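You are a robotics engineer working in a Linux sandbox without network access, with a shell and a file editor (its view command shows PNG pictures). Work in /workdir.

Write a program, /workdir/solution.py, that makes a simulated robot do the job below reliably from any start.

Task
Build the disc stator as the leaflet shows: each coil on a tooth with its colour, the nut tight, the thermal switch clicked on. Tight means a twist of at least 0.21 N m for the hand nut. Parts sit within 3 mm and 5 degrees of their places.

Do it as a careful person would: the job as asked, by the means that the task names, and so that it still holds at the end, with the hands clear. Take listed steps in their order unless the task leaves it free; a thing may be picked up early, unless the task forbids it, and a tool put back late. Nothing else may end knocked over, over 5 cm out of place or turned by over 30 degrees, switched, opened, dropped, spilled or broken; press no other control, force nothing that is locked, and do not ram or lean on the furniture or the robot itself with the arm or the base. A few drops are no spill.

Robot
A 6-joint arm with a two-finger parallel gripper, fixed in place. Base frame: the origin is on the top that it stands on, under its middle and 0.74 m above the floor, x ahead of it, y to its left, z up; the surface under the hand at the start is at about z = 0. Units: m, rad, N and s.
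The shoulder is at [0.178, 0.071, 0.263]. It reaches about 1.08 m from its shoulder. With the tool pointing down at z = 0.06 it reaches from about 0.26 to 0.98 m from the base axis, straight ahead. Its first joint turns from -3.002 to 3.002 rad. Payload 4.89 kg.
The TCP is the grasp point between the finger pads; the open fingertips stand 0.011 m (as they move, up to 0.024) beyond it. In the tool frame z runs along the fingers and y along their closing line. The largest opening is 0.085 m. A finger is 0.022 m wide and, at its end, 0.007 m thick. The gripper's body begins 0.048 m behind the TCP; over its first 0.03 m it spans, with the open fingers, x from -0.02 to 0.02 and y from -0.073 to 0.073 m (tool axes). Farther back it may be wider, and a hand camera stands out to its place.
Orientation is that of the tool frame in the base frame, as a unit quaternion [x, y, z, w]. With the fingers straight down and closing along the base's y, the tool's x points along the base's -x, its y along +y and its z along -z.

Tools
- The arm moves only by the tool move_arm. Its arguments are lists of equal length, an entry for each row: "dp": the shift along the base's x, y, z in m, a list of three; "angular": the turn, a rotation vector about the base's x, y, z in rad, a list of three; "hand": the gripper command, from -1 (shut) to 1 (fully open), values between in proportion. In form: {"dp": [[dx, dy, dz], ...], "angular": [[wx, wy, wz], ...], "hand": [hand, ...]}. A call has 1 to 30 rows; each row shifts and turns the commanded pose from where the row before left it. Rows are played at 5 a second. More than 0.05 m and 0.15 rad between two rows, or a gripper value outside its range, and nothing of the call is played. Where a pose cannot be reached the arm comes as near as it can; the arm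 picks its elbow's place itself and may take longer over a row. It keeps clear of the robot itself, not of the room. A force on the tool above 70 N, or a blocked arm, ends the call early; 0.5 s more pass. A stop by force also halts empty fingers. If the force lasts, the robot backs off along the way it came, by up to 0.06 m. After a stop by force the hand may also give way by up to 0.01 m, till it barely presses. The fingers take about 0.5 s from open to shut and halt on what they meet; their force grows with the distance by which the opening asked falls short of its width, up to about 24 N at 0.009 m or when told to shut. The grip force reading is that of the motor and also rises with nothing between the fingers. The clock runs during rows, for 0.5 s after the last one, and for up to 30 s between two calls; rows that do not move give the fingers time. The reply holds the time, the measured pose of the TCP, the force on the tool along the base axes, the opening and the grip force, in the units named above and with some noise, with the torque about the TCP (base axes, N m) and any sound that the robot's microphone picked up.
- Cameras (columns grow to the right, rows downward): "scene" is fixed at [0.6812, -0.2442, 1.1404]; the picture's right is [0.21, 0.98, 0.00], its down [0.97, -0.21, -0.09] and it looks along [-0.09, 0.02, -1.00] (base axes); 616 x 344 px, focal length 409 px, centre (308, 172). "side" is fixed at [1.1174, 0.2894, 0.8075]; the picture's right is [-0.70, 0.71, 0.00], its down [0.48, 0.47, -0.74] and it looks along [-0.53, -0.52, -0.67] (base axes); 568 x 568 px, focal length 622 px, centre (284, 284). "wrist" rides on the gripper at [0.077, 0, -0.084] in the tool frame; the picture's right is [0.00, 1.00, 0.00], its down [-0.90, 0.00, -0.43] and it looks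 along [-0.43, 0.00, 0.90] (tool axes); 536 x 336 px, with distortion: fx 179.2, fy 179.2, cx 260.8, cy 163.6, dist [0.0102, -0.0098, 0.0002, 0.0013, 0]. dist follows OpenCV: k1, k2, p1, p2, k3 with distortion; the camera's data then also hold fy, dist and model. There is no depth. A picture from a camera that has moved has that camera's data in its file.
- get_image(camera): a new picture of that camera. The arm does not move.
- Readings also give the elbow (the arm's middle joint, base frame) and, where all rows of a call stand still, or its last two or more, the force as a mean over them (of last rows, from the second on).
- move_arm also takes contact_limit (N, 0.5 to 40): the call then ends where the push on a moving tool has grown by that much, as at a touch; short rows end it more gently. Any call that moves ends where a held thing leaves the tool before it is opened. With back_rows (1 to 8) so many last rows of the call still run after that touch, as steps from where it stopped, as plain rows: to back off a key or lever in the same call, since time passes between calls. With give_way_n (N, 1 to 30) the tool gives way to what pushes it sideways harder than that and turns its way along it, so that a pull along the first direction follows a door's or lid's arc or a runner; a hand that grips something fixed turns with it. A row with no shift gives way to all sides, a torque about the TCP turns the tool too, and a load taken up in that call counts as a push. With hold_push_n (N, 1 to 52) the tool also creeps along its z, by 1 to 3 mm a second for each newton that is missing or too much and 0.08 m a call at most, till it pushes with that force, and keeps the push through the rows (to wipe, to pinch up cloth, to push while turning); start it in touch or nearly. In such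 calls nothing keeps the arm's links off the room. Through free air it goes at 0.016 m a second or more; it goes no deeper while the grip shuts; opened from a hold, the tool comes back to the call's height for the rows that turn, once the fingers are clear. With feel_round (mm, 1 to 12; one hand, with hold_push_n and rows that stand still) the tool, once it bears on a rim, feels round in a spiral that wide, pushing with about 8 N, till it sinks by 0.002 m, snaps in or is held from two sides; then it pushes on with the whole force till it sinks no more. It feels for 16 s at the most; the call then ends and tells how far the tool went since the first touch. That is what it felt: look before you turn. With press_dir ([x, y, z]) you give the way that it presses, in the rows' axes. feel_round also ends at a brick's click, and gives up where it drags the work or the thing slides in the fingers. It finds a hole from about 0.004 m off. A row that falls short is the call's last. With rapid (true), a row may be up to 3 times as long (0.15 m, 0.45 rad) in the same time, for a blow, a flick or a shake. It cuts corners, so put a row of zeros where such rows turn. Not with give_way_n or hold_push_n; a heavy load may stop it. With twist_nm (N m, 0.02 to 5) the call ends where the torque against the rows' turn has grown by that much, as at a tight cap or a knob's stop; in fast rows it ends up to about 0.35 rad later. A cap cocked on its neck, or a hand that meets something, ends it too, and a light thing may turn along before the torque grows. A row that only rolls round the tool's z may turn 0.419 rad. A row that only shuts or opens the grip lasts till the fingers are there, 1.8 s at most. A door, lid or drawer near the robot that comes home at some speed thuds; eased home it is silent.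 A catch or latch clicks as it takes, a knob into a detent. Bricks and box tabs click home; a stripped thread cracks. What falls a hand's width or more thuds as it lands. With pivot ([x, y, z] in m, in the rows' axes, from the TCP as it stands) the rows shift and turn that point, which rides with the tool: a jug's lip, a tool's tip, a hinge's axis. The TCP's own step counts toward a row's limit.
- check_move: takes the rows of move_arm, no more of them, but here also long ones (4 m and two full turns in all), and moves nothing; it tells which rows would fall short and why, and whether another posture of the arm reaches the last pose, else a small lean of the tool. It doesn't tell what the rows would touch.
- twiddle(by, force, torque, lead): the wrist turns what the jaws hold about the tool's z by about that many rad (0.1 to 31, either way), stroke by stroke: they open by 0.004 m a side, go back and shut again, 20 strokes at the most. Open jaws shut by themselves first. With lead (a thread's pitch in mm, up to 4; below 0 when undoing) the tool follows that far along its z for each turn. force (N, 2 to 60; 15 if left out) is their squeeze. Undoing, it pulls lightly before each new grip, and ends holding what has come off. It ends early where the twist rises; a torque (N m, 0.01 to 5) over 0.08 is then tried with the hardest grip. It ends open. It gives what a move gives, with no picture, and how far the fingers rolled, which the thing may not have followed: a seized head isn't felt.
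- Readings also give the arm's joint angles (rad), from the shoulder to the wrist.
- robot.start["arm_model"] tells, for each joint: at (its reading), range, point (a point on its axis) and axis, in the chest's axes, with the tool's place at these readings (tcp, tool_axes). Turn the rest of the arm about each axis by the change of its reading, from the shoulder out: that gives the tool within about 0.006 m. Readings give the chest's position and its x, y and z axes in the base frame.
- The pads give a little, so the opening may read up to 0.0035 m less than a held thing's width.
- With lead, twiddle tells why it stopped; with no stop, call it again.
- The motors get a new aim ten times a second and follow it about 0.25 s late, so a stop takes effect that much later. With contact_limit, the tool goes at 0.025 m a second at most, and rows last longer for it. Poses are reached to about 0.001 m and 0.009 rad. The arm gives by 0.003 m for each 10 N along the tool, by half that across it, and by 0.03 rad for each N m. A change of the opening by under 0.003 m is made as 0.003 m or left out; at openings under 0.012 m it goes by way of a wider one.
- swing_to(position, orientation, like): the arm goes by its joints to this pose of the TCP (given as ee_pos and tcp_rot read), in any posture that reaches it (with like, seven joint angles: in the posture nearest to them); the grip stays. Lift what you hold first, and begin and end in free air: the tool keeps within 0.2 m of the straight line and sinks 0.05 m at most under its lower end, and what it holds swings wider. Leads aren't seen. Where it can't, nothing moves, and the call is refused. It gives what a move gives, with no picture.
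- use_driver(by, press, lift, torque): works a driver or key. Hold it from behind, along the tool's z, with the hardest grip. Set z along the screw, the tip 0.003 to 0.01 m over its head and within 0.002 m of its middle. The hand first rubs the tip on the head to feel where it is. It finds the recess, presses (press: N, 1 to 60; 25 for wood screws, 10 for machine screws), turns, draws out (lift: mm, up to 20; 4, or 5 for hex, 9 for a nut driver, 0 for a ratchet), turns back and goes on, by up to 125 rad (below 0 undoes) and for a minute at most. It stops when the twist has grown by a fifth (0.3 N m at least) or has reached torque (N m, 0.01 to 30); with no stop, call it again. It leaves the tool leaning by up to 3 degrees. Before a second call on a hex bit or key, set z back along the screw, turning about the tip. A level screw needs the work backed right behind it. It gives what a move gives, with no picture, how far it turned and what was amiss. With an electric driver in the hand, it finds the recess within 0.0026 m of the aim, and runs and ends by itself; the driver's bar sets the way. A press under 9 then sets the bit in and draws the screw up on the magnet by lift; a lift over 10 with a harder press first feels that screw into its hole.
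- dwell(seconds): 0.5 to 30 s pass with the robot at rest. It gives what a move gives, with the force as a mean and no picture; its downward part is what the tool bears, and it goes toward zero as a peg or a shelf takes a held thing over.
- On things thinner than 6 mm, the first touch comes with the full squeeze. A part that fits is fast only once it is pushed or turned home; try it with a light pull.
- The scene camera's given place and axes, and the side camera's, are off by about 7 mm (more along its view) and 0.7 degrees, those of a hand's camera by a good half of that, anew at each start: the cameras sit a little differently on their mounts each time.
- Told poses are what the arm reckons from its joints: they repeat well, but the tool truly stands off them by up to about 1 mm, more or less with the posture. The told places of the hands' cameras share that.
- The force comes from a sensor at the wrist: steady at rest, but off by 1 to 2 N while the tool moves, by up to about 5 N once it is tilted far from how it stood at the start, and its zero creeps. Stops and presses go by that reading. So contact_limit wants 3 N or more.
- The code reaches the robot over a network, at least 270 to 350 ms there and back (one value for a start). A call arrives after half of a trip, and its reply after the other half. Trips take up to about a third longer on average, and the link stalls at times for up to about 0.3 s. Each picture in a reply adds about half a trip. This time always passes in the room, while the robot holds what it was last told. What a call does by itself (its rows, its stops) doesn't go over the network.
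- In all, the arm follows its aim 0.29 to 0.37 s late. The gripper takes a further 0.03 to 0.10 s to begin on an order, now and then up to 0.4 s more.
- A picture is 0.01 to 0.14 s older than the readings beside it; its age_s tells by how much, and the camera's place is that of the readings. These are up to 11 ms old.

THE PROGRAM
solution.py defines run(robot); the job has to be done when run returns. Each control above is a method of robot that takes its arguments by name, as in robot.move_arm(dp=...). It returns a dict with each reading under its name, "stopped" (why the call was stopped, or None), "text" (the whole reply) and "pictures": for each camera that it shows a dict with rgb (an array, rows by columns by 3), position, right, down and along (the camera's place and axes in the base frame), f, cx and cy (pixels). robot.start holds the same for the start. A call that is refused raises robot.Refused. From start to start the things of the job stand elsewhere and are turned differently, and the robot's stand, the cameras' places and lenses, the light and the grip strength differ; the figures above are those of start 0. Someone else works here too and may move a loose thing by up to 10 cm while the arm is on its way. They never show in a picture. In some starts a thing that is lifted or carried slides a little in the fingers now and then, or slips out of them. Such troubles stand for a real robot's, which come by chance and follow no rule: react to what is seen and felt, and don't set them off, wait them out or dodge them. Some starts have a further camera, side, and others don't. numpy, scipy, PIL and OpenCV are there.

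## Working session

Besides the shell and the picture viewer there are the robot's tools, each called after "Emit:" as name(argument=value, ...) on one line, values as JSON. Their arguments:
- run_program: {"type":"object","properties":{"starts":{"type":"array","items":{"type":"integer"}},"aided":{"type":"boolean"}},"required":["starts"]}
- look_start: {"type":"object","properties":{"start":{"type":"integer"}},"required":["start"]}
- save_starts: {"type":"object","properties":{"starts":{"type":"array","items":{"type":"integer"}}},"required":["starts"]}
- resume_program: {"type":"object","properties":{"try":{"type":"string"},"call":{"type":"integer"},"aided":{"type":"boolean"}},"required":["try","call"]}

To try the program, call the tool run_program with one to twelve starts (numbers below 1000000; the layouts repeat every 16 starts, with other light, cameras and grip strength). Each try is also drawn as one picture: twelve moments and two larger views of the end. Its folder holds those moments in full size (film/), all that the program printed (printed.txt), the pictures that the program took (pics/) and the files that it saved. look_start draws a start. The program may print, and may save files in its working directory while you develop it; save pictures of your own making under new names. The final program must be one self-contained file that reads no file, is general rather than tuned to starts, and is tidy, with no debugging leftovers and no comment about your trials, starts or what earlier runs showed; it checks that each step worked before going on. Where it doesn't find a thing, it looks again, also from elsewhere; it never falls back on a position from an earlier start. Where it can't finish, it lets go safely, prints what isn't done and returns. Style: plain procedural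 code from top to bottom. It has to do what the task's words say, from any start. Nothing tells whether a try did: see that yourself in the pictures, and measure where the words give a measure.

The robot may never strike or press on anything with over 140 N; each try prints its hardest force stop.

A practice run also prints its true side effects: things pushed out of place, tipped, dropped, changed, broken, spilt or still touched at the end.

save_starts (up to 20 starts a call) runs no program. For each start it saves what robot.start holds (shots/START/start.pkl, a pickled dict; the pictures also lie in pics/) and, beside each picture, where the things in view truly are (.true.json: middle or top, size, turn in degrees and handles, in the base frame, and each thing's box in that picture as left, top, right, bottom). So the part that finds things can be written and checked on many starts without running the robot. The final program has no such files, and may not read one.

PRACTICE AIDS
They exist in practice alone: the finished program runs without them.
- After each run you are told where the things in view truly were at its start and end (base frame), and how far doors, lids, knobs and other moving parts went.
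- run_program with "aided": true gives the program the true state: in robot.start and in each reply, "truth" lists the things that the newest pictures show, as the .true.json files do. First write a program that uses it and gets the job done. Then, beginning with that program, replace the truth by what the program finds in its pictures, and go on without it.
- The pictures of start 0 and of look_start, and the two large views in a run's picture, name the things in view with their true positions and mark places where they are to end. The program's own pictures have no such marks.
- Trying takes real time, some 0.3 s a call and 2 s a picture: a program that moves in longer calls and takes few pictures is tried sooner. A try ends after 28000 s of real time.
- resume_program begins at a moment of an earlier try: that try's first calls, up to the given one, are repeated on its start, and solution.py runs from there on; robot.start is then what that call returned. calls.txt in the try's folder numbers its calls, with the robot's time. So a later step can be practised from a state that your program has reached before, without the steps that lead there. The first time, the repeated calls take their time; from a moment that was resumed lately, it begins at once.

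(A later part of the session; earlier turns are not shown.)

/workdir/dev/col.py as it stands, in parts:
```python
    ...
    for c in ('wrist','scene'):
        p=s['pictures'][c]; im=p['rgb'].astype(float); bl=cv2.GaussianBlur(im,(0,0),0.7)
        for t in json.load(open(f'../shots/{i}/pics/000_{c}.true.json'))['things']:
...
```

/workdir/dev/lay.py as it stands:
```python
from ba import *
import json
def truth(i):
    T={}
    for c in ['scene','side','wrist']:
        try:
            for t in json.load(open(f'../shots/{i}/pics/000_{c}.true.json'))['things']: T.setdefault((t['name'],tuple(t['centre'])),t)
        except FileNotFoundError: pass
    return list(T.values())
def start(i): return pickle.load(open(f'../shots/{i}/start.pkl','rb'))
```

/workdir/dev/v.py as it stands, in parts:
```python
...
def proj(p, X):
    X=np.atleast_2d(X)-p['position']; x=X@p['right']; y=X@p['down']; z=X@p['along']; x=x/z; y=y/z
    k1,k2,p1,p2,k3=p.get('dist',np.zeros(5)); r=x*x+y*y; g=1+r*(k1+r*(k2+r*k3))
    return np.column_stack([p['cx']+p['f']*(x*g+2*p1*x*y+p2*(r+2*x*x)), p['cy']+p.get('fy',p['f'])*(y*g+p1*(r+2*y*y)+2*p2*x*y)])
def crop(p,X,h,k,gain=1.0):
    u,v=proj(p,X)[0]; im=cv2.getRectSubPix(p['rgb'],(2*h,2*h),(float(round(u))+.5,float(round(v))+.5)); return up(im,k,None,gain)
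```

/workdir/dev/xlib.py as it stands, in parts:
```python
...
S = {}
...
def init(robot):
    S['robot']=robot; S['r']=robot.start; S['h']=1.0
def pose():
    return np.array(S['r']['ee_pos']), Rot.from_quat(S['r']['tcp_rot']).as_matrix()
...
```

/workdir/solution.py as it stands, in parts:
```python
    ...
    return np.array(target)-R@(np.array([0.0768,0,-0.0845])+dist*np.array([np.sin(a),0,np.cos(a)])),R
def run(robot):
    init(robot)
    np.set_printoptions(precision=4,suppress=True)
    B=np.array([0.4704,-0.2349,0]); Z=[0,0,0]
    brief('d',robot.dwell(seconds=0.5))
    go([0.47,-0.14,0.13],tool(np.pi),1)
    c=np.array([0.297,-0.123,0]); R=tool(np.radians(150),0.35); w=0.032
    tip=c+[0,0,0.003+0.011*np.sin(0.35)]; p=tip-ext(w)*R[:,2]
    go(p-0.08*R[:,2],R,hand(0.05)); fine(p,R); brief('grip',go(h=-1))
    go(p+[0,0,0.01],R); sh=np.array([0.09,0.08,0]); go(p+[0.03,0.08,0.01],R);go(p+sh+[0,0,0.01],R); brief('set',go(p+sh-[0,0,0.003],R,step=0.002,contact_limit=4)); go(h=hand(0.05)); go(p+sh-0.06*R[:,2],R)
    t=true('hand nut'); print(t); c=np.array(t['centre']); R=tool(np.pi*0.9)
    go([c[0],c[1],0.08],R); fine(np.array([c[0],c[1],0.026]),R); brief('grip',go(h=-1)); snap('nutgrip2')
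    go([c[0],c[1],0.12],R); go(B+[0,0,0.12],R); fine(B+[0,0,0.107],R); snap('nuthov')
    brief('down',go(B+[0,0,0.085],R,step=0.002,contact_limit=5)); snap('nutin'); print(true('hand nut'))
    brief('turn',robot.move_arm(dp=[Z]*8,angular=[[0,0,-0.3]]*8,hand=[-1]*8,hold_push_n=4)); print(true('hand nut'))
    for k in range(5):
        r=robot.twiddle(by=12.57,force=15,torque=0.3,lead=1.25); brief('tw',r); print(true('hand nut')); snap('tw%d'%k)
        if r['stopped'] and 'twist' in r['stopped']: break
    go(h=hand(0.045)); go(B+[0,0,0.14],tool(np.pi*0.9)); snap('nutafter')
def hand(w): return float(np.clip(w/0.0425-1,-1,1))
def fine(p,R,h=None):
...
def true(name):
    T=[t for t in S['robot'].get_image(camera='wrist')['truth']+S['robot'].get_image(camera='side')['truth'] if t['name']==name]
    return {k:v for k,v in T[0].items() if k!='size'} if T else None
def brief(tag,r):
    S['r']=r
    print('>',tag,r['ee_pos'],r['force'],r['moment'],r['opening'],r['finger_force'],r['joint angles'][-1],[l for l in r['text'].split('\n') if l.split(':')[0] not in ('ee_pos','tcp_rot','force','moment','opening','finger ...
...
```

```bash
cd /workdir; grep -vE '^(ee_pos|tcp_rot|force|moment|opening|finger_force|elbow|chest|joints allow|STOP|stopped in|clock|joint angles)' runs/009_start0/printed.txt | cut -c1-300 | head -12; tail -32 runs/009_start0/calls.txt; ls runs/009_start0 runs/009_start0/film
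```

```text
> d [0.4689, -0.2362, 0.1398] [0.1, 0.7, -0.2] [-0.1, 0.03, -0.01] 0.0416 0.0 -0.496 ['clock: 256.9', 'mean force: [0.04, 0.73, -0.22]']
  fine 2 [ 0.0005 -0.0006 -0.0003]
> grip [0.3043, -0.1267, 0.0281] [0.0, -0.2, -1.3] [0.06, 0.07, -0.02] 0.0318 24.1 -0.33 ['clock: 266.5', 'mean force: [-0.06, -0.33, -0.64]']
> set [0.3944, -0.0478, 0.0282] [0.0, -0.1, -0.8] [0.03, 0.0, -0.02] 0.0318 24.1 -0.016 ['clock: 272.7', "stopped in row 7: the force on the tool changed by as much as was asked; the commanded pose now lies on the row's line, as far along as the tool got"]
{'name': 'hand nut', 'centre': [0.387, -0.043, 0.008], 'yaw': -143.0, 'tilt': 0, 'foot_top_z': [0.0, 0.016]}
  fine 1 [-0.0002 -0.0001  0.0002]
> grip [0.3869, -0.043, 0.0261] [-1.0, 0.4, 4.1] [0.02, 0.06, 0.0] 0.0315 23.8 -0.23 ['clock: 283.0', 'mean force: [-0.24, 0.25, 0.76]']
  fine 2 [-0.0004 -0.0006 -0.0011]
> down [0.4699, -0.2349, 0.0998] [-0.5, -0.1, 0.3] [-0.01, -0.07, 0.0] 0.0311 23.1 -0.489 ['clock: 294.4', "stopped in row 5: the force on the tool changed by as much as was asked; the commanded pose now lies on the row's line, as far along as the tool got"]
{'name': 'hand nut', 'centre': [0.47, -0.235, 0.081], 'yaw': -143.0, 'tilt': 0, 'foot_top_z': [0.073, 0.089]}
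> turn [0.4709, -0.235, 0.0991] [3.1, -1.1, 2.4] [0.03, 0.06, 0.02] 0.0311 23.9 1.911 ['clock: 298.4']
{'name': 'hand nut', 'centre': [0.47, -0.235, 0.081], 'yaw': 80.0, 'tilt': 0, 'foot_top_z': [0.073, 0.089]}
218 287.4 s move_arm
219 288.5 s move_arm
220 289.6 s move_arm
221 290.7 s move_arm
222 291.8 s move_arm
223 292.1 s get_image
224 294.4 s move_arm
225 294.7 s get_image
226 295.2 s get_image
227 295.7 s get_image
228 298.4 s move_arm
229 298.8 s get_image
230 299.3 s get_image
231 350.1 s twiddle
232 350.4 s get_image
233 350.9 s get_image
234 351.5 s get_image
235 402.0 s twiddle
236 402.3 s get_image
237 402.8 s get_image
238 403.3 s get_image
239 414.8 s twiddle
240 415.1 s get_image
241 415.6 s get_image
242 416.1 s get_image
243 463.6 s twiddle
244 463.9 s get_image
245 464.4 s get_image
246 465.0 s get_image
247 466.8 s move_arm
248 468.5 s move_arm
249 468.9 s get_image
runs/009_start0:
calls.txt
film
film.png
nutafter.pkl
nutgrip2.pkl
nuthov.pkl
nutin.pkl
pics
printed.txt
solution.py
tw0.pkl
tw1.pkl
tw2.pkl
tw3.pkl

runs/009_start0/film:
00_254s.png
01_269s.png
02_269s.png
03_283s.png
04_298s.png
05_298s.png
06_350s.png
07_350s.png
08_402s.png
09_464s.png
10_464s.png
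11_469s.png
```

View /workdir/runs/009_start0/film.png

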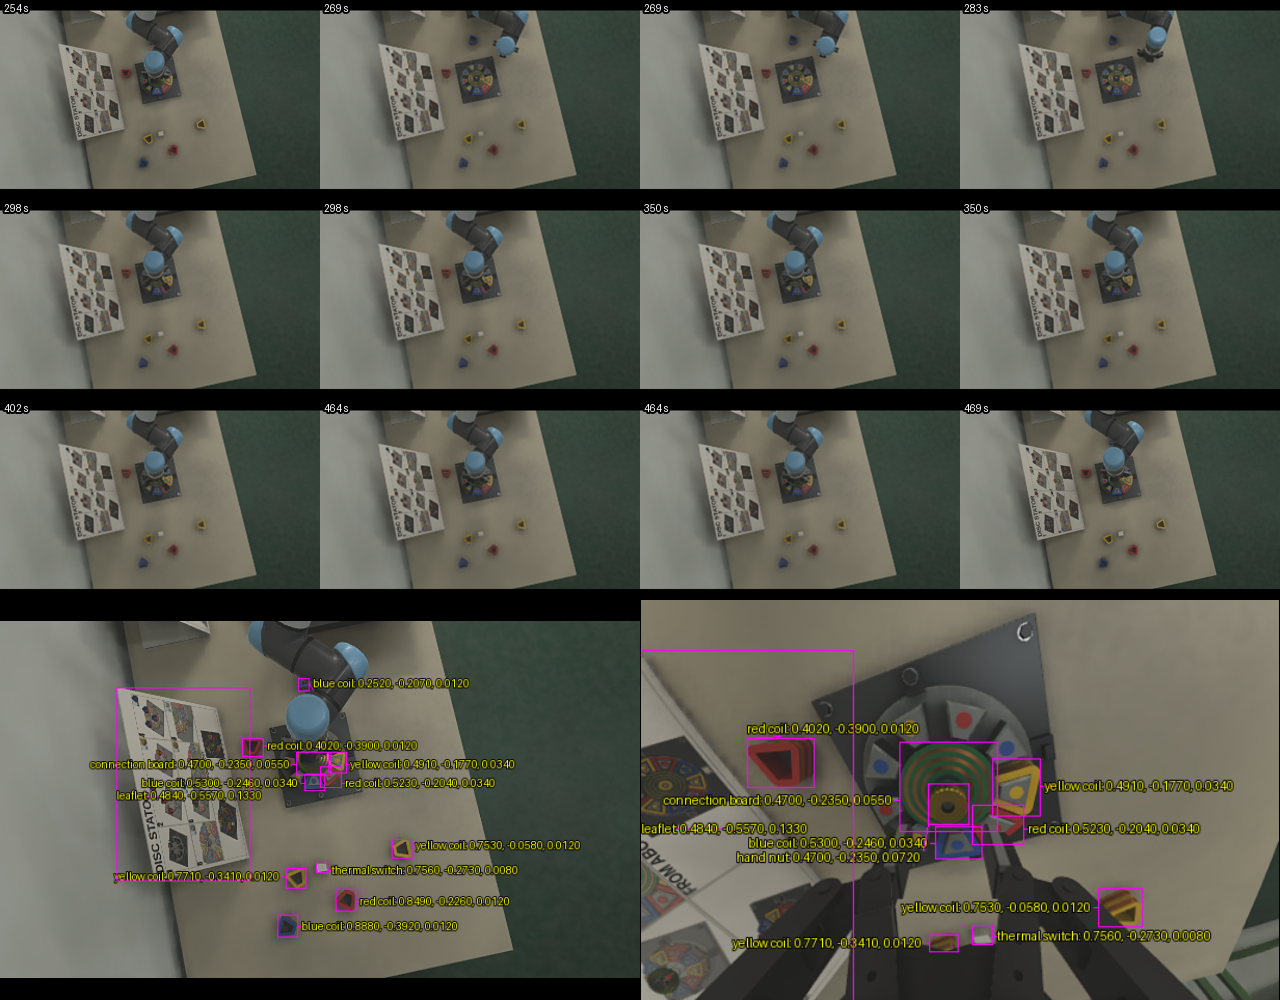

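```bash
cd /workdir; python3 - <<'EOF'
s=open('solution.py').read()
i=s.index('def run(robot):'); j=s.index('def hand(w)')
open('dev/xlib.py','w').write(s[:i]+s[j:])
EOF
cat dev/xlib.py > solution.py; cat >> solution.py <<'EOF'
def run(robot):
    init(robot)
    np.set_printoptions(precision=4,suppress=True)
    B=np.array([0.4704,-0.2349,0]); Z=[0,0,0]
    brief('d',robot.dwell(seconds=0.5))
    def roll(a,h,step=0.4,lead=0,**kw):
        n=int(np.ceil(abs(a)/step)); p=pose()[0]; d=B-p; d[2]=-lead*a/2/np.pi
        r=robot.move_arm(dp=[[0,0,d[2]/n]]*n,angular=[[0,0,-a/n]]*n,hand=[h]*n,**kw); return r
    q=lambda: S['r']['joint angles'][-1]
    brief('turn',roll(2.8-q(),-1,0.3,hold_push_n=4))
    for k in range(7):
        brief('open',robot.move_arm(dp=[Z],angular=[Z],hand=[hand(0.042)]))
        brief('back',roll(-2.8-q(),hand(0.042)))
        brief('shut',robot.move_arm(dp=[Z]*4,angular=[Z]*4,hand=[hand(0.036),hand(0.033),hand(0.030),hand(0.027)]))
        r=roll(5.6,hand(0.027),0.4 if k<5 else 0.19,0.0015,twist_nm=0.1); brief('turn',r); print(true('hand nut'))
        if r['stopped']: break
    brief('d',robot.dwell(seconds=0.5))
    brief('shut',robot.move_arm(dp=[Z]*2,angular=[Z]*2,hand=[-1]*2))
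    for k in range(40):
        r=robot.move_arm(dp=[Z]*3,angular=[[0,0,-0.03],Z,Z],hand=[-1]*3); S['r']=r
        print(k,r['joint angles'][-1],r['moment'],r['force'],[l for l in r['text'].split('\n') if 'heard' in l], true('hand nut')['yaw'] if k%3==0 else '')
EOF
```

```text
(no output)
```

Emit:
resume_program(try="runs/009_start0", call=227, aided=true)

```text
start 0: the program ran to its end; ended at 468 s after 114 calls; force stops 0; side effects: st nut is still touched; picture: runs/010_start0/film.png
truly, at the start (base frame, m): red coil middle [0.402, -0.39, 0.012], turned 166.0 degrees; yellow coil middle [0.771, -0.341, 0.012], turned -168.0 degrees; blue coil middle [0.888, -0.392, 0.012], turned -116.0 degrees; red coil middle [0.628, -0.085, 0.012], turned 12.0 degrees; yellow coil middle [0.753, -0.058, 0.012], turned 89.0 degrees; blue coil middle [0.252, -0.207, 0.012], turned -111.0 degrees; red coil middle [0.849, -0.226, 0.012], turned -36.0 degrees; yellow coil middle [0.515, -0.026, 0.012], turned 21.0 degrees; blue coil middle [0.296, -0.385, 0.012], turned -3.0 degrees; centre bush middle [0.667, -0.296, 0.012], turned 52.0 degrees; connection board middle [0.165, -0.376, 0.009], turned 15.0 degrees; hand nut middle [0.297, -0.123, 0.008], turned -142.0 degrees; thermal switch middle [0.756, -0.273, 0.008], turned -2.0 degrees; leaflet middle [0.484, -0.557, 0.133], turned -179.0 degrees
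truly, at the end (base frame, m): red coil middle [0.402, -0.39, 0.012], turned 166.0 degrees; yellow coil middle [0.771, -0.341, 0.012], turned -168.0 degrees; blue coil middle [0.888, -0.392, 0.012], turned -116.0 degrees; red coil middle [0.523, -0.204, 0.034], turned 30.0 degrees; yellow coil middle [0.753, -0.058, 0.012], turned 89.0 degrees; blue coil middle [0.252, -0.207, 0.012], turned -111.0 degrees; red coil middle [0.849, -0.226, 0.012], turned -36.0 degrees; yellow coil middle [0.491, -0.177, 0.034], turned 70.0 degrees; blue coil middle [0.53, -0.246, 0.034], turned -10.0 degrees; connection board middle [0.47, -0.235, 0.055], turned 11.0 degrees; hand nut middle [0.47, -0.235, 0.072], turned -167.0 degrees; thermal switch middle [0.756, -0.273, 0.008], turned -2.0 degrees; leaflet middle [0.484, -0.557, 0.133], turned -179.0 degrees
ame': 'hand nut', 'centre': [0.47, -0.235, 0.072], 'yaw': -141.0, 'tilt': 0, 'foot_top_z': [0.064, 0.08]}
> d [0.4706, -0.2348, 0.09] [0.3, 0.2, -0.1] [-0.08, -0.02, -0.04] 0.0315 17.7 -2.028 ['clock: 389.9', 'mean force: [0.03, -0.01, 0.14]']
> shut [0.4706, -0.2348, 0.09] [-0.3, 0.2, 0.4] [-0.02, -0.04, 0.0] 0.0315 24.0 -2.028 ['clock: 391.2', 'mean force: [-0.02, 0.02, 0.16]']
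0 -2.004 [-0.04, -0.01, 0.06] [-0.1, 0.3, 0.6] [] -143.0
1 -1.974 [0.0, -0.07, 0.07] [-0.8, 0.3, 0.9] [] 
2 -1.946 [-0.05, -0.02, 0.07] [-0.3, 0.5, 0.3] [] 
3 -1.911 [-0.14, 0.0, 0.06] [0.1, 0.7, -0.3] [] -148.0
4 -1.885 [-0.01, 0.04, 0.09] [0.1, 0.2, 0.4] [] 
5 -1.857 [-0.02, 0.03, 0.1] [0.3, -0.2, 0.8] [] 
6 -1.822 [0.03, 0.04, 0.13] [0.3, -0.4, 0.3] [] -153.0
7 -1.798 [-0.08, -0.1, 0.16] [-0.6, 1.2, 0.4] [] 
8 -1.768 [0.04, 0.06, 0.18] [1.3, -1.2, -0.1] [] 
9 -1.737 [-0.17, -0.16, 0.21] [0.3, -0.5, 0.5] [] -158.0
10 -1.707 [-0.07, 0.0, 0.28] [1.5, -0.9, 0.2] [] 
11 -1.677 [0.13, 0.21, 0.28] [1.4, -0.3, 0.4] [] 
12 -1.648 [0.23, 0.2, 0.25] [1.3, 0.6, 1.0] [] -161.0
13 -1.616 [0.11, 0.16, 0.24] [-0.3, -0.7, 1.5] [] 
14 -1.583 [-0.13, -0.12, 0.22] [1.6, 0.9, 0.6] [] 
15 -1.564 [0.05, -0.06, 0.21] [3.6, 1.9, 0.0] [] -162.0
16 -1.527 [0.05, 0.06, 0.23] [0.8, -0.2, 0.7] [] 
17 -1.494 [0.05, 0.06, 0.2] [5.1, -1.8, -1.2] [] 
18 -1.464 [0.03, -0.01, 0.24] [4.5, -1.9, -1.0] [] -163.0
19 -1.438 [0.0, -0.05, 0.23] [4.4, -1.9, -0.6] [] 
20 -1.405 [0.1, 0.14, 0.13] [1.0, -0.4, 0.2] [] 
21 -1.374 [-0.06, -0.01, 0.12] [3.2, -0.2, -0.4] [] -163.0
22 -1.351 [-0.07, 0.06, 0.2] [3.1, -0.2, -0.3] [] 
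23 -1.318 [-0.04, -0.09, 0.16] [1.3, -2.0, -4.6] [] 
24 -1.288 [-0.11, -0.02, 0.3] [0.6, 0.5, -3.0] [] -164.0
25 -1.26 [0.14, 0.11, 0.36] [0.2, -0.1, -1.9] [] 
26 -1.234 [-0.09, -0.14, 0.3] [1.5, -1.7, -5.5] [] 
27 -1.199 [-0.13, -0.1, 0.36] [3.0, -0.5, -4.4] [] -165.0
28 -1.171 [0.14, 0.03, 0.29] [3.7, -2.0, -4.6] [] 
29 -1.14 [-0.26, -0.16, 0.29] [-0.6, -0.4, -3.8] [] 
30 -1.112 [0.2, -0.01, 0.24] [0.2, -0.9, -2.5] [] -166.0
31 -1.08 [-0.04, -0.09, 0.27] [0.5, -0.5, -4.4] [] 
32 -1.052 [0.15, 0.08, 0.21] [3.6, -1.4, -3.4] [] 
33 -1.021 [-0.28, -0.05, 0.19] [-0.3, -0.3, -4.4] [] -166.0
34 -0.986 [-0.17, -0.13, 0.15] [0.4, -0.4, -3.9] [] 
35 -0.956 [0.01, 0.02, 0.19] [2.9, -0.9, -3.6] [] 
36 -0.929 [-0.03, 0.01, 0.13] [0.4, -0.3, -3.2] [] -167.0
37 -0.901 [0.05, 0.08, 0.22] [-0.2, 0.3, -2.4] [] 
38 -0.869 [-0.03, 0.05, 0.2] [2.1, -0.5, -2.9] [] 
39 -0.84 [-0.17, -0.05, 0.27] [0.0, 0.0, -3.9] [] -167.0
```

```bash
cd /workdir; cat runs/010_start0/printed.txt | cut -c1-260
```

```text
> d [0.4698, -0.235, 0.1] [0.1, 0.0, -0.2] [-0.17, 0.03, -0.03] 0.0311 23.7 -0.489 ['clock: 297.2', 'mean force: [-0.14, 0.27, 0.21]']
> turn [0.4709, -0.2354, 0.099] [2.9, -0.4, 2.8] [-0.08, -0.09, 0.04] 0.0311 23.4 2.794 ['clock: 300.4']
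> open [0.47, -0.2343, 0.0977] [0.0, 0.1, -0.2] [0.0, 0.0, 0.0] 0.042 0.0 2.794 ['clock: 301.7', 'mean force: [0.49, -0.16, 0.47]']
> back [0.47, -0.2349, 0.0976] [-0.1, 0.5, 0.1] [-0.05, -0.03, 0.01] 0.042 0.0 -2.8 ['clock: 305.4']
> shut [0.4703, -0.2348, 0.0977] [-0.2, 0.3, 0.3] [-0.03, -0.03, 0.01] 0.0315 17.4 -2.796 ['clock: 307.3', 'mean force: [0.08, 0.44, 0.1]']
> turn [0.4697, -0.2349, 0.0965] [-0.3, 0.1, 0.6] [-0.02, 0.0, 0.03] 0.0315 17.3 2.81 ['clock: 311.0']
{'name': 'hand nut', 'centre': [0.47, -0.235, 0.079], 'yaw': 68.0, 'tilt': 0, 'foot_top_z': [0.071, 0.087]}
> open [0.4698, -0.2349, 0.0965] [0.1, 0.2, 0.1] [-0.03, 0.01, 0.01] 0.042 0.1 2.81 ['clock: 313.4', 'mean force: [0.09, 0.28, 0.1]']
> back [0.4699, -0.2347, 0.0962] [0.1, 0.1, 0.5] [-0.02, 0.03, -0.01] 0.042 0.2 -2.81 ['clock: 317.3']
> shut [0.4699, -0.2347, 0.0962] [0.0, 0.2, 0.5] [-0.04, 0.02, 0.01] 0.0318 17.7 -2.806 ['clock: 319.2', 'mean force: [0.06, 0.33, 0.5]']
> turn [0.47, -0.2351, 0.0947] [-0.5, -0.2, 0.5] [-0.01, -0.03, 0.01] 0.0318 17.5 2.801 ['clock: 323.0']
{'name': 'hand nut', 'centre': [0.47, -0.235, 0.078], 'yaw': 107.0, 'tilt': 0, 'foot_top_z': [0.07, 0.086]}
> open [0.47, -0.2351, 0.0947] [-0.1, 0.0, 0.2] [0.01, -0.03, -0.01] 0.042 0.0 2.791 ['clock: 325.4', 'mean force: [-0.07, -0.11, 0.1]']
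> back [0.4702, -0.2351, 0.0944] [-0.3, 0.2, 0.6] [-0.01, -0.04, -0.01] 0.042 0.0 -2.796 ['clock: 329.1']
> shut [0.4703, -0.2351, 0.0945] [-0.7, -0.1, 0.8] [0.03, -0.07, -0.01] 0.0315 18.0 -2.793 ['clock: 331.2', 'mean force: [-0.38, -0.03, 0.6]']
> turn [0.4701, -0.2352, 0.0932] [0.1, 0.1, -0.3] [-0.03, -0.01, 0.03] 0.0315 18.1 2.806 ['clock: 335.3']
{'name': 'hand nut', 'centre': [0.47, -0.235, 0.077], 'yaw': 146.0, 'tilt': 0, 'foot_top_z': [0.069, 0.085]}
> open [0.4701, -0.2352, 0.0932] [-0.3, 0.3, -0.2] [-0.05, -0.04, 0.0] 0.042 0.0 2.806 ['clock: 337.7', 'mean force: [-0.05, 0.29, -0.11]']
> back [0.4701, -0.235, 0.0936] [0.3, 0.3, 0.5] [-0.05, 0.05, -0.02] 0.042 0.0 -2.806 ['clock: 341.6']
> shut [0.4702, -0.235, 0.0937] [0.1, 0.4, 0.7] [-0.05, 0.05, -0.01] 0.0315 17.3 -2.803 ['clock: 343.7', 'mean force: [0.26, 0.38, 0.64]']
> turn [0.4701, -0.2349, 0.0924] [0.2, -0.1, 0.4] [0.01, -0.01, 0.0] 0.0315 17.4 2.8 ['clock: 347.8']
{'name': 'hand nut', 'centre': [0.47, -0.235, 0.075], 'yaw': -175.0, 'tilt': 0, 'foot_top_z': [0.067, 0.083]}
> open [0.4701, -0.2349, 0.0924] [-0.2, 0.2, 0.0] [-0.03, -0.03, 0.0] 0.0416 0.0 2.798 ['clock: 350.1', 'mean force: [-0.02, 0.17, 0.0]']
> back [0.4703, -0.2348, 0.092] [0.2, 0.2, 0.3] [0.0, 0.05, 0.0] 0.0416 0.0 -2.8 ['clock: 353.9']
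> shut [0.4703, -0.2348, 0.0921] [0.3, 0.1, 0.4] [0.02, 0.04, 0.01] 0.0318 18.6 -2.796 ['clock: 356.0', 'mean force: [0.16, -0.01, 0.28]']
> turn [0.4701, -0.2351, 0.0905] [0.8, -0.3, 0.7] [0.02, 0.07, 0.01] 0.0318 18.6 2.803 ['clock: 359.7']
{'name': 'hand nut', 'centre': [0.47, -0.235, 0.074], 'yaw': -136.0, 'tilt': 0, 'foot_top_z': [0.066, 0.082]}
> open [0.4701, -0.2351, 0.0905] [0.1, 0.0, 0.2] [-0.01, 0.0, 0.0] 0.0416 0.0 2.803 ['clock: 362.1', 'mean force: [0.24, -0.03, 0.07]']
> back [0.4702, -0.235, 0.091] [-0.6, 0.7, 0.5] [-0.1, -0.1, -0.01] 0.0416 0.1 -2.803 ['clock: 366.0']
> shut [0.4703, -0.235, 0.091] [-0.9, 0.5, 0.6] [-0.12, -0.13, -0.01] 0.0318 18.8 -2.8 ['clock: 368.1', 'mean force: [-0.53, 0.71, 0.68]']
> turn [0.4701, -0.2351, 0.0897] [1.0, -0.2, -2.5] [-0.08, 0.01, -0.04] 0.0318 18.4 2.805 ['clock: 376.2']
{'name': 'hand nut', 'centre': [0.47, -0.235, 0.073], 'yaw': -97.0, 'tilt': 0, 'foot_top_z': [0.065, 0.081]}
> open [0.4703, -0.235, 0.0904] [0.0, 0.3, 0.3] [-0.04, 0.0, -0.01] 0.0416 0.0 2.805 ['clock: 379.4', 'mean force: [0.12, -0.08, -0.82]']
> back [0.4701, -0.2348, 0.0901] [0.3, -0.5, 0.5] [0.08, 0.03, -0.01] 0.0416 0.1 -2.803 ['clock: 383.4']
> shut [0.4703, -0.2347, 0.0902] [0.4, -0.3, 0.7] [0.06, 0.04, -0.01] 0.0315 17.8 -2.8 ['clock: 385.5', 'mean force: [0.31, -0.42, 0.64]']
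> turn [0.4706, -0.2348, 0.09] [0.9, -0.6, -0.1] [0.0, 0.02, -0.1] 0.0315 17.3 -2.023 ['clock: 387.5', 'stopped in row 5: the torque grew by the amount asked; the commanded pose is now the measured one']
{'name': 'hand nut', 'centre': [0.47, -0.235, 0.072], 'yaw': -141.0, 'tilt': 0, 'foot_top_z': [0.064, 0.08]}
> d [0.4706, -0.2348, 0.09] [0.3, 0.2, -0.1] [-0.08, -0.02, -0.04] 0.0315 17.7 -2.028 ['clock: 389.9', 'mean force: [0.03, -0.01, 0.14]']
> shut [0.4706, -0.2348, 0.09] [-0.3, 0.2, 0.4] [-0.02, -0.04, 0.0] 0.0315 24.0 -2.028 ['clock: 391.2', 'mean force: [-0.02, 0.02, 0.16]']
0 -2.004 [-0.04, -0.01, 0.06] [-0.1, 0.3, 0.6] [] -143.0
1 -1.974 [0.0, -0.07, 0.07] [-0.8, 0.3, 0.9] [] 
2 -1.946 [-0.05, -0.02, 0.07] [-0.3, 0.5, 0.3] [] 
3 -1.911 [-0.14, 0.0, 0.06] [0.1, 0.7, -0.3] [] -148.0
4 -1.885 [-0.01, 0.04, 0.09] [0.1, 0.2, 0.4] [] 
5 -1.857 [-0.02, 0.03, 0.1] [0.3, -0.2, 0.8] [] 
6 -1.822 [0.03, 0.04, 0.13] [0.3, -0.4, 0.3] [] -153.0
7 -1.798 [-0.08, -0.1, 0.16] [-0.6, 1.2, 0.4] [] 
8 -1.768 [0.04, 0.06, 0.18] [1.3, -1.2, -0.1] [] 
9 -1.737 [-0.17, -0.16, 0.21] [0.3, -0.5, 0.5] [] -158.0
10 -1.707 [-0.07, 0.0, 0.28] [1.5, -0.9, 0.2] [] 
11 -1.677 [0.13, 0.21, 0.28] [1.4, -0.3, 0.4] [] 
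12 -1.648 [0.23, 0.2, 0.25] [1.3, 0.6, 1.0] [] -161.0
13 -1.616 [0.11, 0.16, 0.24] [-0.3, -0.7, 1.5] [] 
14 -1.583 [-0.13, -0.12, 0.22] [1.6, 0.9, 0.6] [] 
15 -1.564 [0.05, -0.06, 0.21] [3.6, 1.9, 0.0] [] -162.0
16 -1.527 [0.05, 0.06, 0.23] [0.8, -0.2, 0.7] [] 
17 -1.494 [0.05, 0.06, 0.2] [5.1, -1.8, -1.2] [] 
18 -1.464 [0.03, -0.01, 0.24] [4.5, -1.9, -1.0] [] -163.0
19 -1.438 [0.0, -0.05, 0.23] [4.4, -1.9, -0.6] [] 
20 -1.405 [0.1, 0.14, 0.13] [1.0, -0.4, 0.2] [] 
21 -1.374 [-0.06, -0.01, 0.12] [3.2, -0.2, -0.4] [] -163.0
22 -1.351 [-0.07, 0.06, 0.2] [3.1, -0.2, -0.3] [] 
23 -1.318 [-0.04, -0.09, 0.16] [1.3, -2.0, -4.6] [] 
24 -1.288 [-0.11, -0.02, 0.3] [0.6, 0.5, -3.0] [] -164.0
25 -1.26 [0.14, 0.11, 0.36] [0.2, -0.1, -1.9] [] 
26 -1.234 [-0.09, -0.14, 0.3] [1.5, -1.7, -5.5] [] 
27 -1.199 [-0.13, -0.1, 0.36] [3.0, -0.5, -4.4] [] -165.0
28 -1.171 [0.14, 0.03, 0.29] [3.7, -2.0, -4.6] [] 
29 -1.14 [-0.26, -0.16, 0.29] [-0.6, -0.4, -3.8] [] 
30 -1.112 [0.2, -0.01, 0.24] [0.2, -0.9, -2.5] [] -166.0
31 -1.08 [-0.04, -0.09, 0.27] [0.5, -0.5, -4.4] [] 
32 -1.052 [0.15, 0.08, 0.21] [3.6, -1.4, -3.4] [] 
33 -1.021 [-0.28, -0.05, 0.19] [-0.3, -0.3, -4.4] [] -166.0
34 -0.986 [-0.17, -0.13, 0.15] [0.4, -0.4, -3.9] [] 
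35 -0.956 [0.01, 0.02, 0.19] [2.9, -0.9, -3.6] [] 
36 -0.929 [-0.03, 0.01, 0.13] [0.4, -0.3, -3.2] [] -167.0
37 -0.901 [0.05, 0.08, 0.22] [-0.2, 0.3, -2.4] [] 
38 -0.869 [-0.03, 0.05, 0.2] [2.1, -0.5, -2.9] [] 
39 -0.84 [-0.17, -0.05, 0.27] [0.0, 0.0, -3.9] [] -167.0
```

```bash
cd /workdir; ls runs/010_start0/pics | head; cat runs/010_start0/pics/$(ls runs/010_start0/pics | grep json | head -1) | cut -c1-600; cd dev; cat > mont.py <<'EOF'
from lay import *
ims=[]
for i in range(16):
    s=start(i); p=s['pictures']['scene']; im=p['rgb'][:,:,::-1].copy()
    im=np.clip(im*(130/im.mean()),0,255).astype(np.uint8)
    cv2.putText(im,str(i),(5,25),0,0.9,(0,0,255),2); ims.append(cv2.resize(im,(492,275)))
cv2.imwrite('../tmp/m.png',np.vstack([np.hstack(ims[k*4:k*4+4]) for k in range(4)]))
for i in range(16):
    print(i,sorted(set(t['name'] for t in truth(i))-{'red coil','yellow coil','blue coil','centre bush','connection board','hand nut','thermal switch'}),[ (t['centre'],t['yaw']) for t in truth(i) if t['name']=='leaflet'], start(i)['ee_pos'], list(start(i)['pictures']))
EOF
python3 mont.py
```

```text
265_side.json
265_side.png
273_wrist.json
273_wrist.png
274_side.json
274_side.png
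280_wrist.json
280_wrist.png
281_side.json
281_side.png
{"position": [1.1174, 0.2894, 0.8075], "right": [-0.7029, 0.7113, 0.0], "down": [0.4759, 0.4702, -0.7433], "along": [-0.5287, -0.5224, -0.669], "f": 622.3, "cx": 284.0, "cy": 284.0, "age_s": 0.035}
0 ['leaflet'] [([0.484, -0.557, 0.133], -179.0)] [0.39, -0.2898, 0.3698] ['scene', 'wrist', 'side']
1 ['leaflet'] [([0.529, -0.546, 0.133], -177.0)] [0.4418, -0.329, 0.2938] ['scene', 'wrist', 'side']
2 [] [] [0.4868, -0.0264, 0.313] ['scene', 'wrist', 'side']
3 [] [] [0.5111, -0.105, 0.2695] ['scene', 'wrist', 'side']
4 [] [] [0.3256, -0.3799, 0.3707] ['scene', 'wrist', 'side']
5 ['leaflet'] [([0.484, -0.592, 0.133], -179.0)] [0.4119, -0.3006, 0.3503] ['scene', 'wrist', 'side']
6 ['leaflet'] [([0.505, -0.552, 0.133], 177.0)] [0.3276, -0.4649, 0.335] ['scene', 'wrist', 'side']
7 [] [] [0.2581, -0.4487, 0.3734] ['scene', 'wrist', 'side']
8 ['leaflet'] [([0.519, -0.596, 0.133], -178.0)] [0.318, -0.5394, 0.356] ['scene', 'wrist', 'side']
9 [] [] [0.4498, -0.0547, 0.3577] ['scene', 'wrist', 'side']
10 ['leaflet'] [([0.584, -0.608, 0.133], 178.0)] [0.4482, -0.3472, 0.3325] ['scene', 'wrist', 'side']
11 [] [] [0.5299, -0.124, 0.3546] ['scene', 'wrist', 'side']
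12 [] [] [0.5244, -0.0391, 0.3518] ['scene', 'wrist', 'side']
13 ['leaflet'] [([-0.118, -0.738, 0.133], 136.0)] [0.1992, -0.5825, 0.3434] ['scene', 'wrist', 'side']
14 ['leaflet'] [([0.694, -0.541, 0.133], 177.0)] [0.4779, -0.4314, 0.3634] ['scene', 'wrist', 'side']
15 ['leaflet'] [([0.479, -0.602, 0.133], -177.0)] [0.3367, -0.5446, 0.281] ['scene', 'wrist', 'side']
```

View /workdir/tmp/m.png

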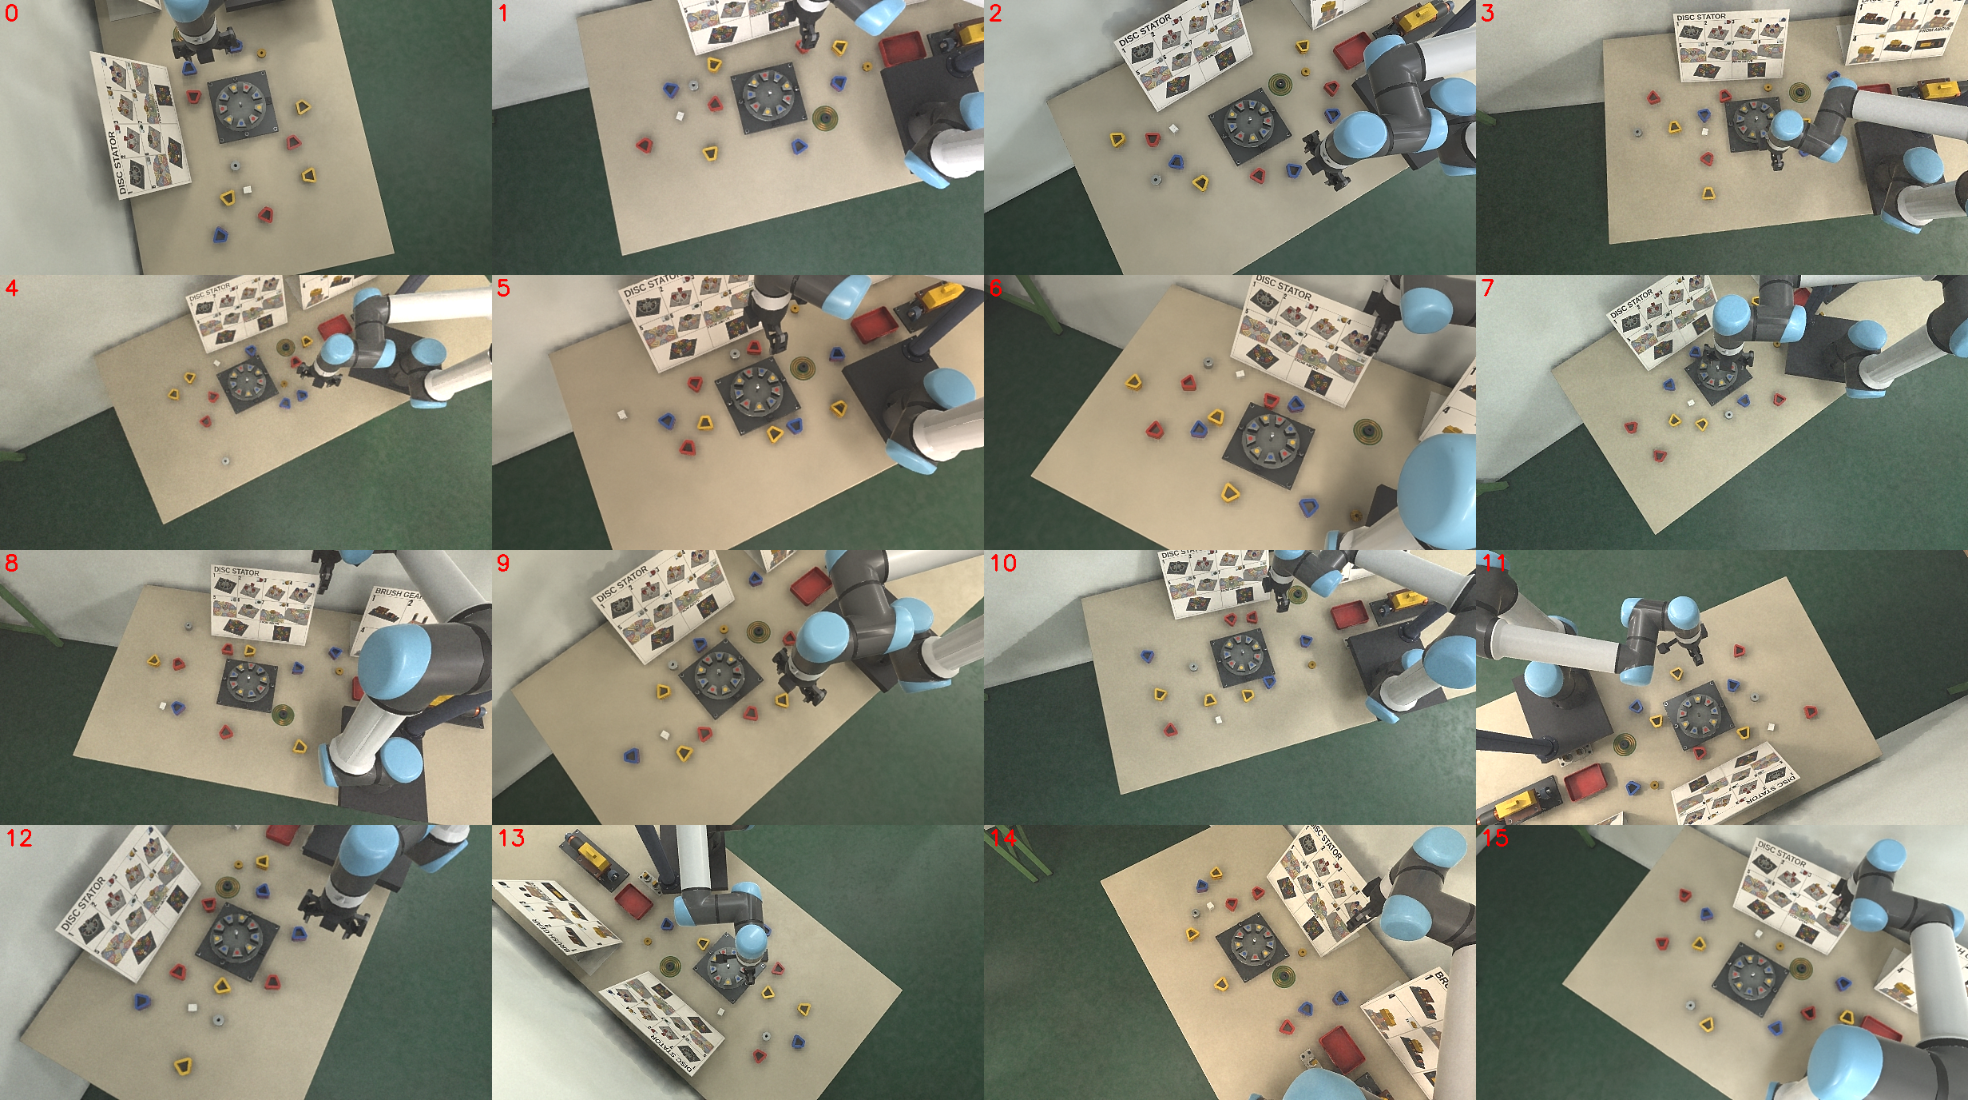

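```bash
cd /workdir/dev; ls ../runs/007_start0/pics | grep side | grep png; ls ../runs/007_start0/film; python3 - <<'EOF'
from lay import *
ims=[]
for i in [0,1,2,3,5,9,11,12]:
    s=start(i); p=s['pictures']['side']
    X=np.array(s['ee_pos'])+[0,0,0.1]
    u,v=proj(p,X)[0]
    if 0<u<568 and 0<v<568:
        im=crop(p,X,90,2.5,1.6); cv2.putText(im,str(i),(5,25),0,0.9,(0,0,255),2); ims.append(im)
    p=s['pictures']['scene']; u,v=proj(p,X)[0]
    if 30<u<586 and 30<v<314:
        im=crop(p,X,90,2.5,1.6); cv2.putText(im,str(i),(5,25),0,0.9,(0,0,255),2); ims.append(im)
ims=ims[:8]; print(len(ims))
while len(ims)<8: ims.append(ims[0]*0)
cv2.imwrite('../tmp/m.png',np.vstack([np.hstack(ims[:4]),np.hstack(ims[4:])]))
EOF
```

```text
257_side.png
277_side.png
280_side.png
283_side.png
286_side.png
289_side.png
293_side.png
298_side.png
319_side.png
337_side.png
341_side.png
344_side.png
352_side.png
00_0s.png
01_24s.png
02_48s.png
03_71s.png
04_94s.png
05_119s.png
06_141s.png
07_178s.png
08_225s.png
09_280s.png
10_347s.png
11_407s.png
8
```

View /workdir/tmp/m.png

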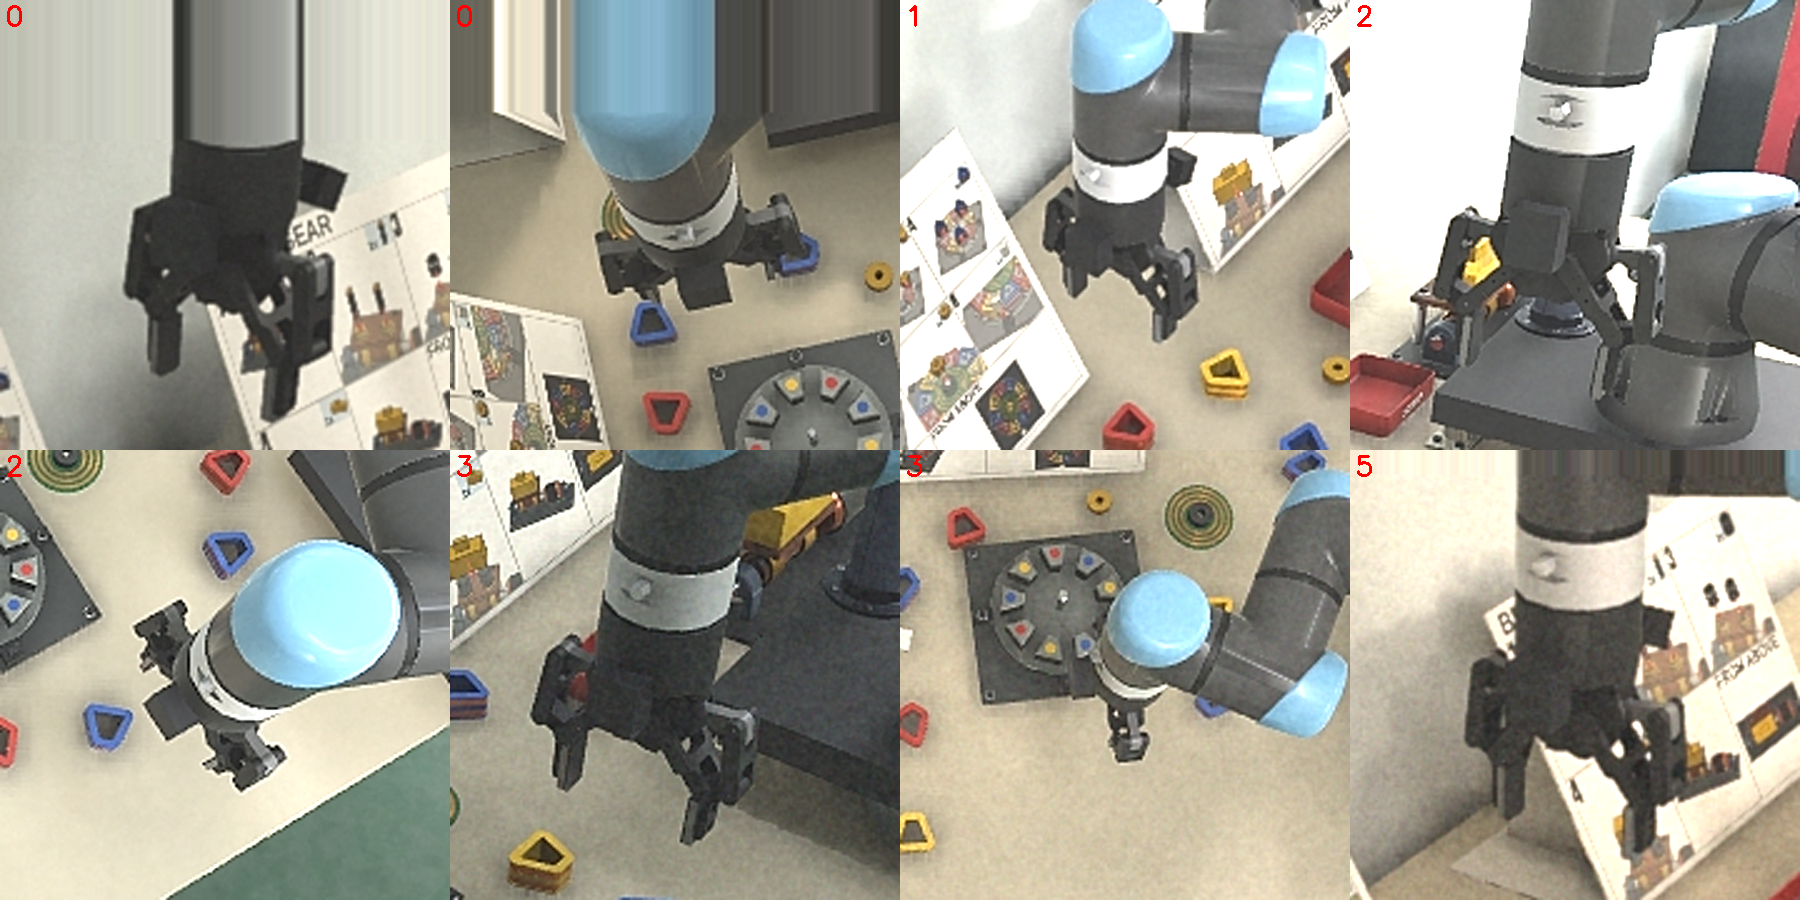

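```bash
cd /workdir/dev; python3 - <<'EOF'
from lay import *
ims=[]
def draw(p,pos,R,lab):
    X=pos+R@[0,0,-0.09]; u,v=proj(p,X)[0]; h=int(0.16*p['f']/np.linalg.norm(X-p['position'])); k=225/h
    im=crop(p,X,h,k,1.9); im=cv2.resize(im,(450,450))
    def pt(t): 
        a,b=proj(p,pos+R@np.array(t))[0]; return (int((a-round(u)-.5+h)*k),int((b-round(v)-.5+h)*k))
    cv2.circle(im,pt([0.077,0,-0.084]),4,(0,0,255),-1)
    cv2.circle(im,pt([0,0,0]),4,(0,255,0),-1)
    for z in (-0.05,-0.1,-0.15):
        for x in (-0.075,-0.05,0,0.05): cv2.circle(im,pt([x,0,z]),2,(0,255,255),-1)
    cv2.circle(im,pt([0,0,-0.242]),4,(255,0,255),-1)
    cv2.putText(im,lab,(5,25),0,0.9,(0,0,255),2); ims.append(im)
for i in range(36):
    s=start(i)
    for c in ('side','scene'):
        if c not in s['pictures']: continue
        p=s['pictures'][c]; pos=np.array(s['ee_pos']); R=Rot.from_quat(s['tcp_rot']).as_matrix()
        X=pos+[0,0,0.1]; u,v=proj(p,X)[0]; H,W=p['rgb'].shape[:2]
        d=X-p['position']; d/=np.linalg.norm(d)
        if 50<u<W-50 and 50<v<H-50 and abs(d@R[:,0])<0.3 and d[2]>-0.9: draw(p,pos,R,f'{i}{c}')
print(len(ims)); ims=ims[:8]
while len(ims)<8: ims.append(ims[0]*0)
cv2.imwrite('../tmp/m.png',np.vstack([np.hstack(ims[:4]),np.hstack(ims[4:])]))
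EOF
```

```text
4
```

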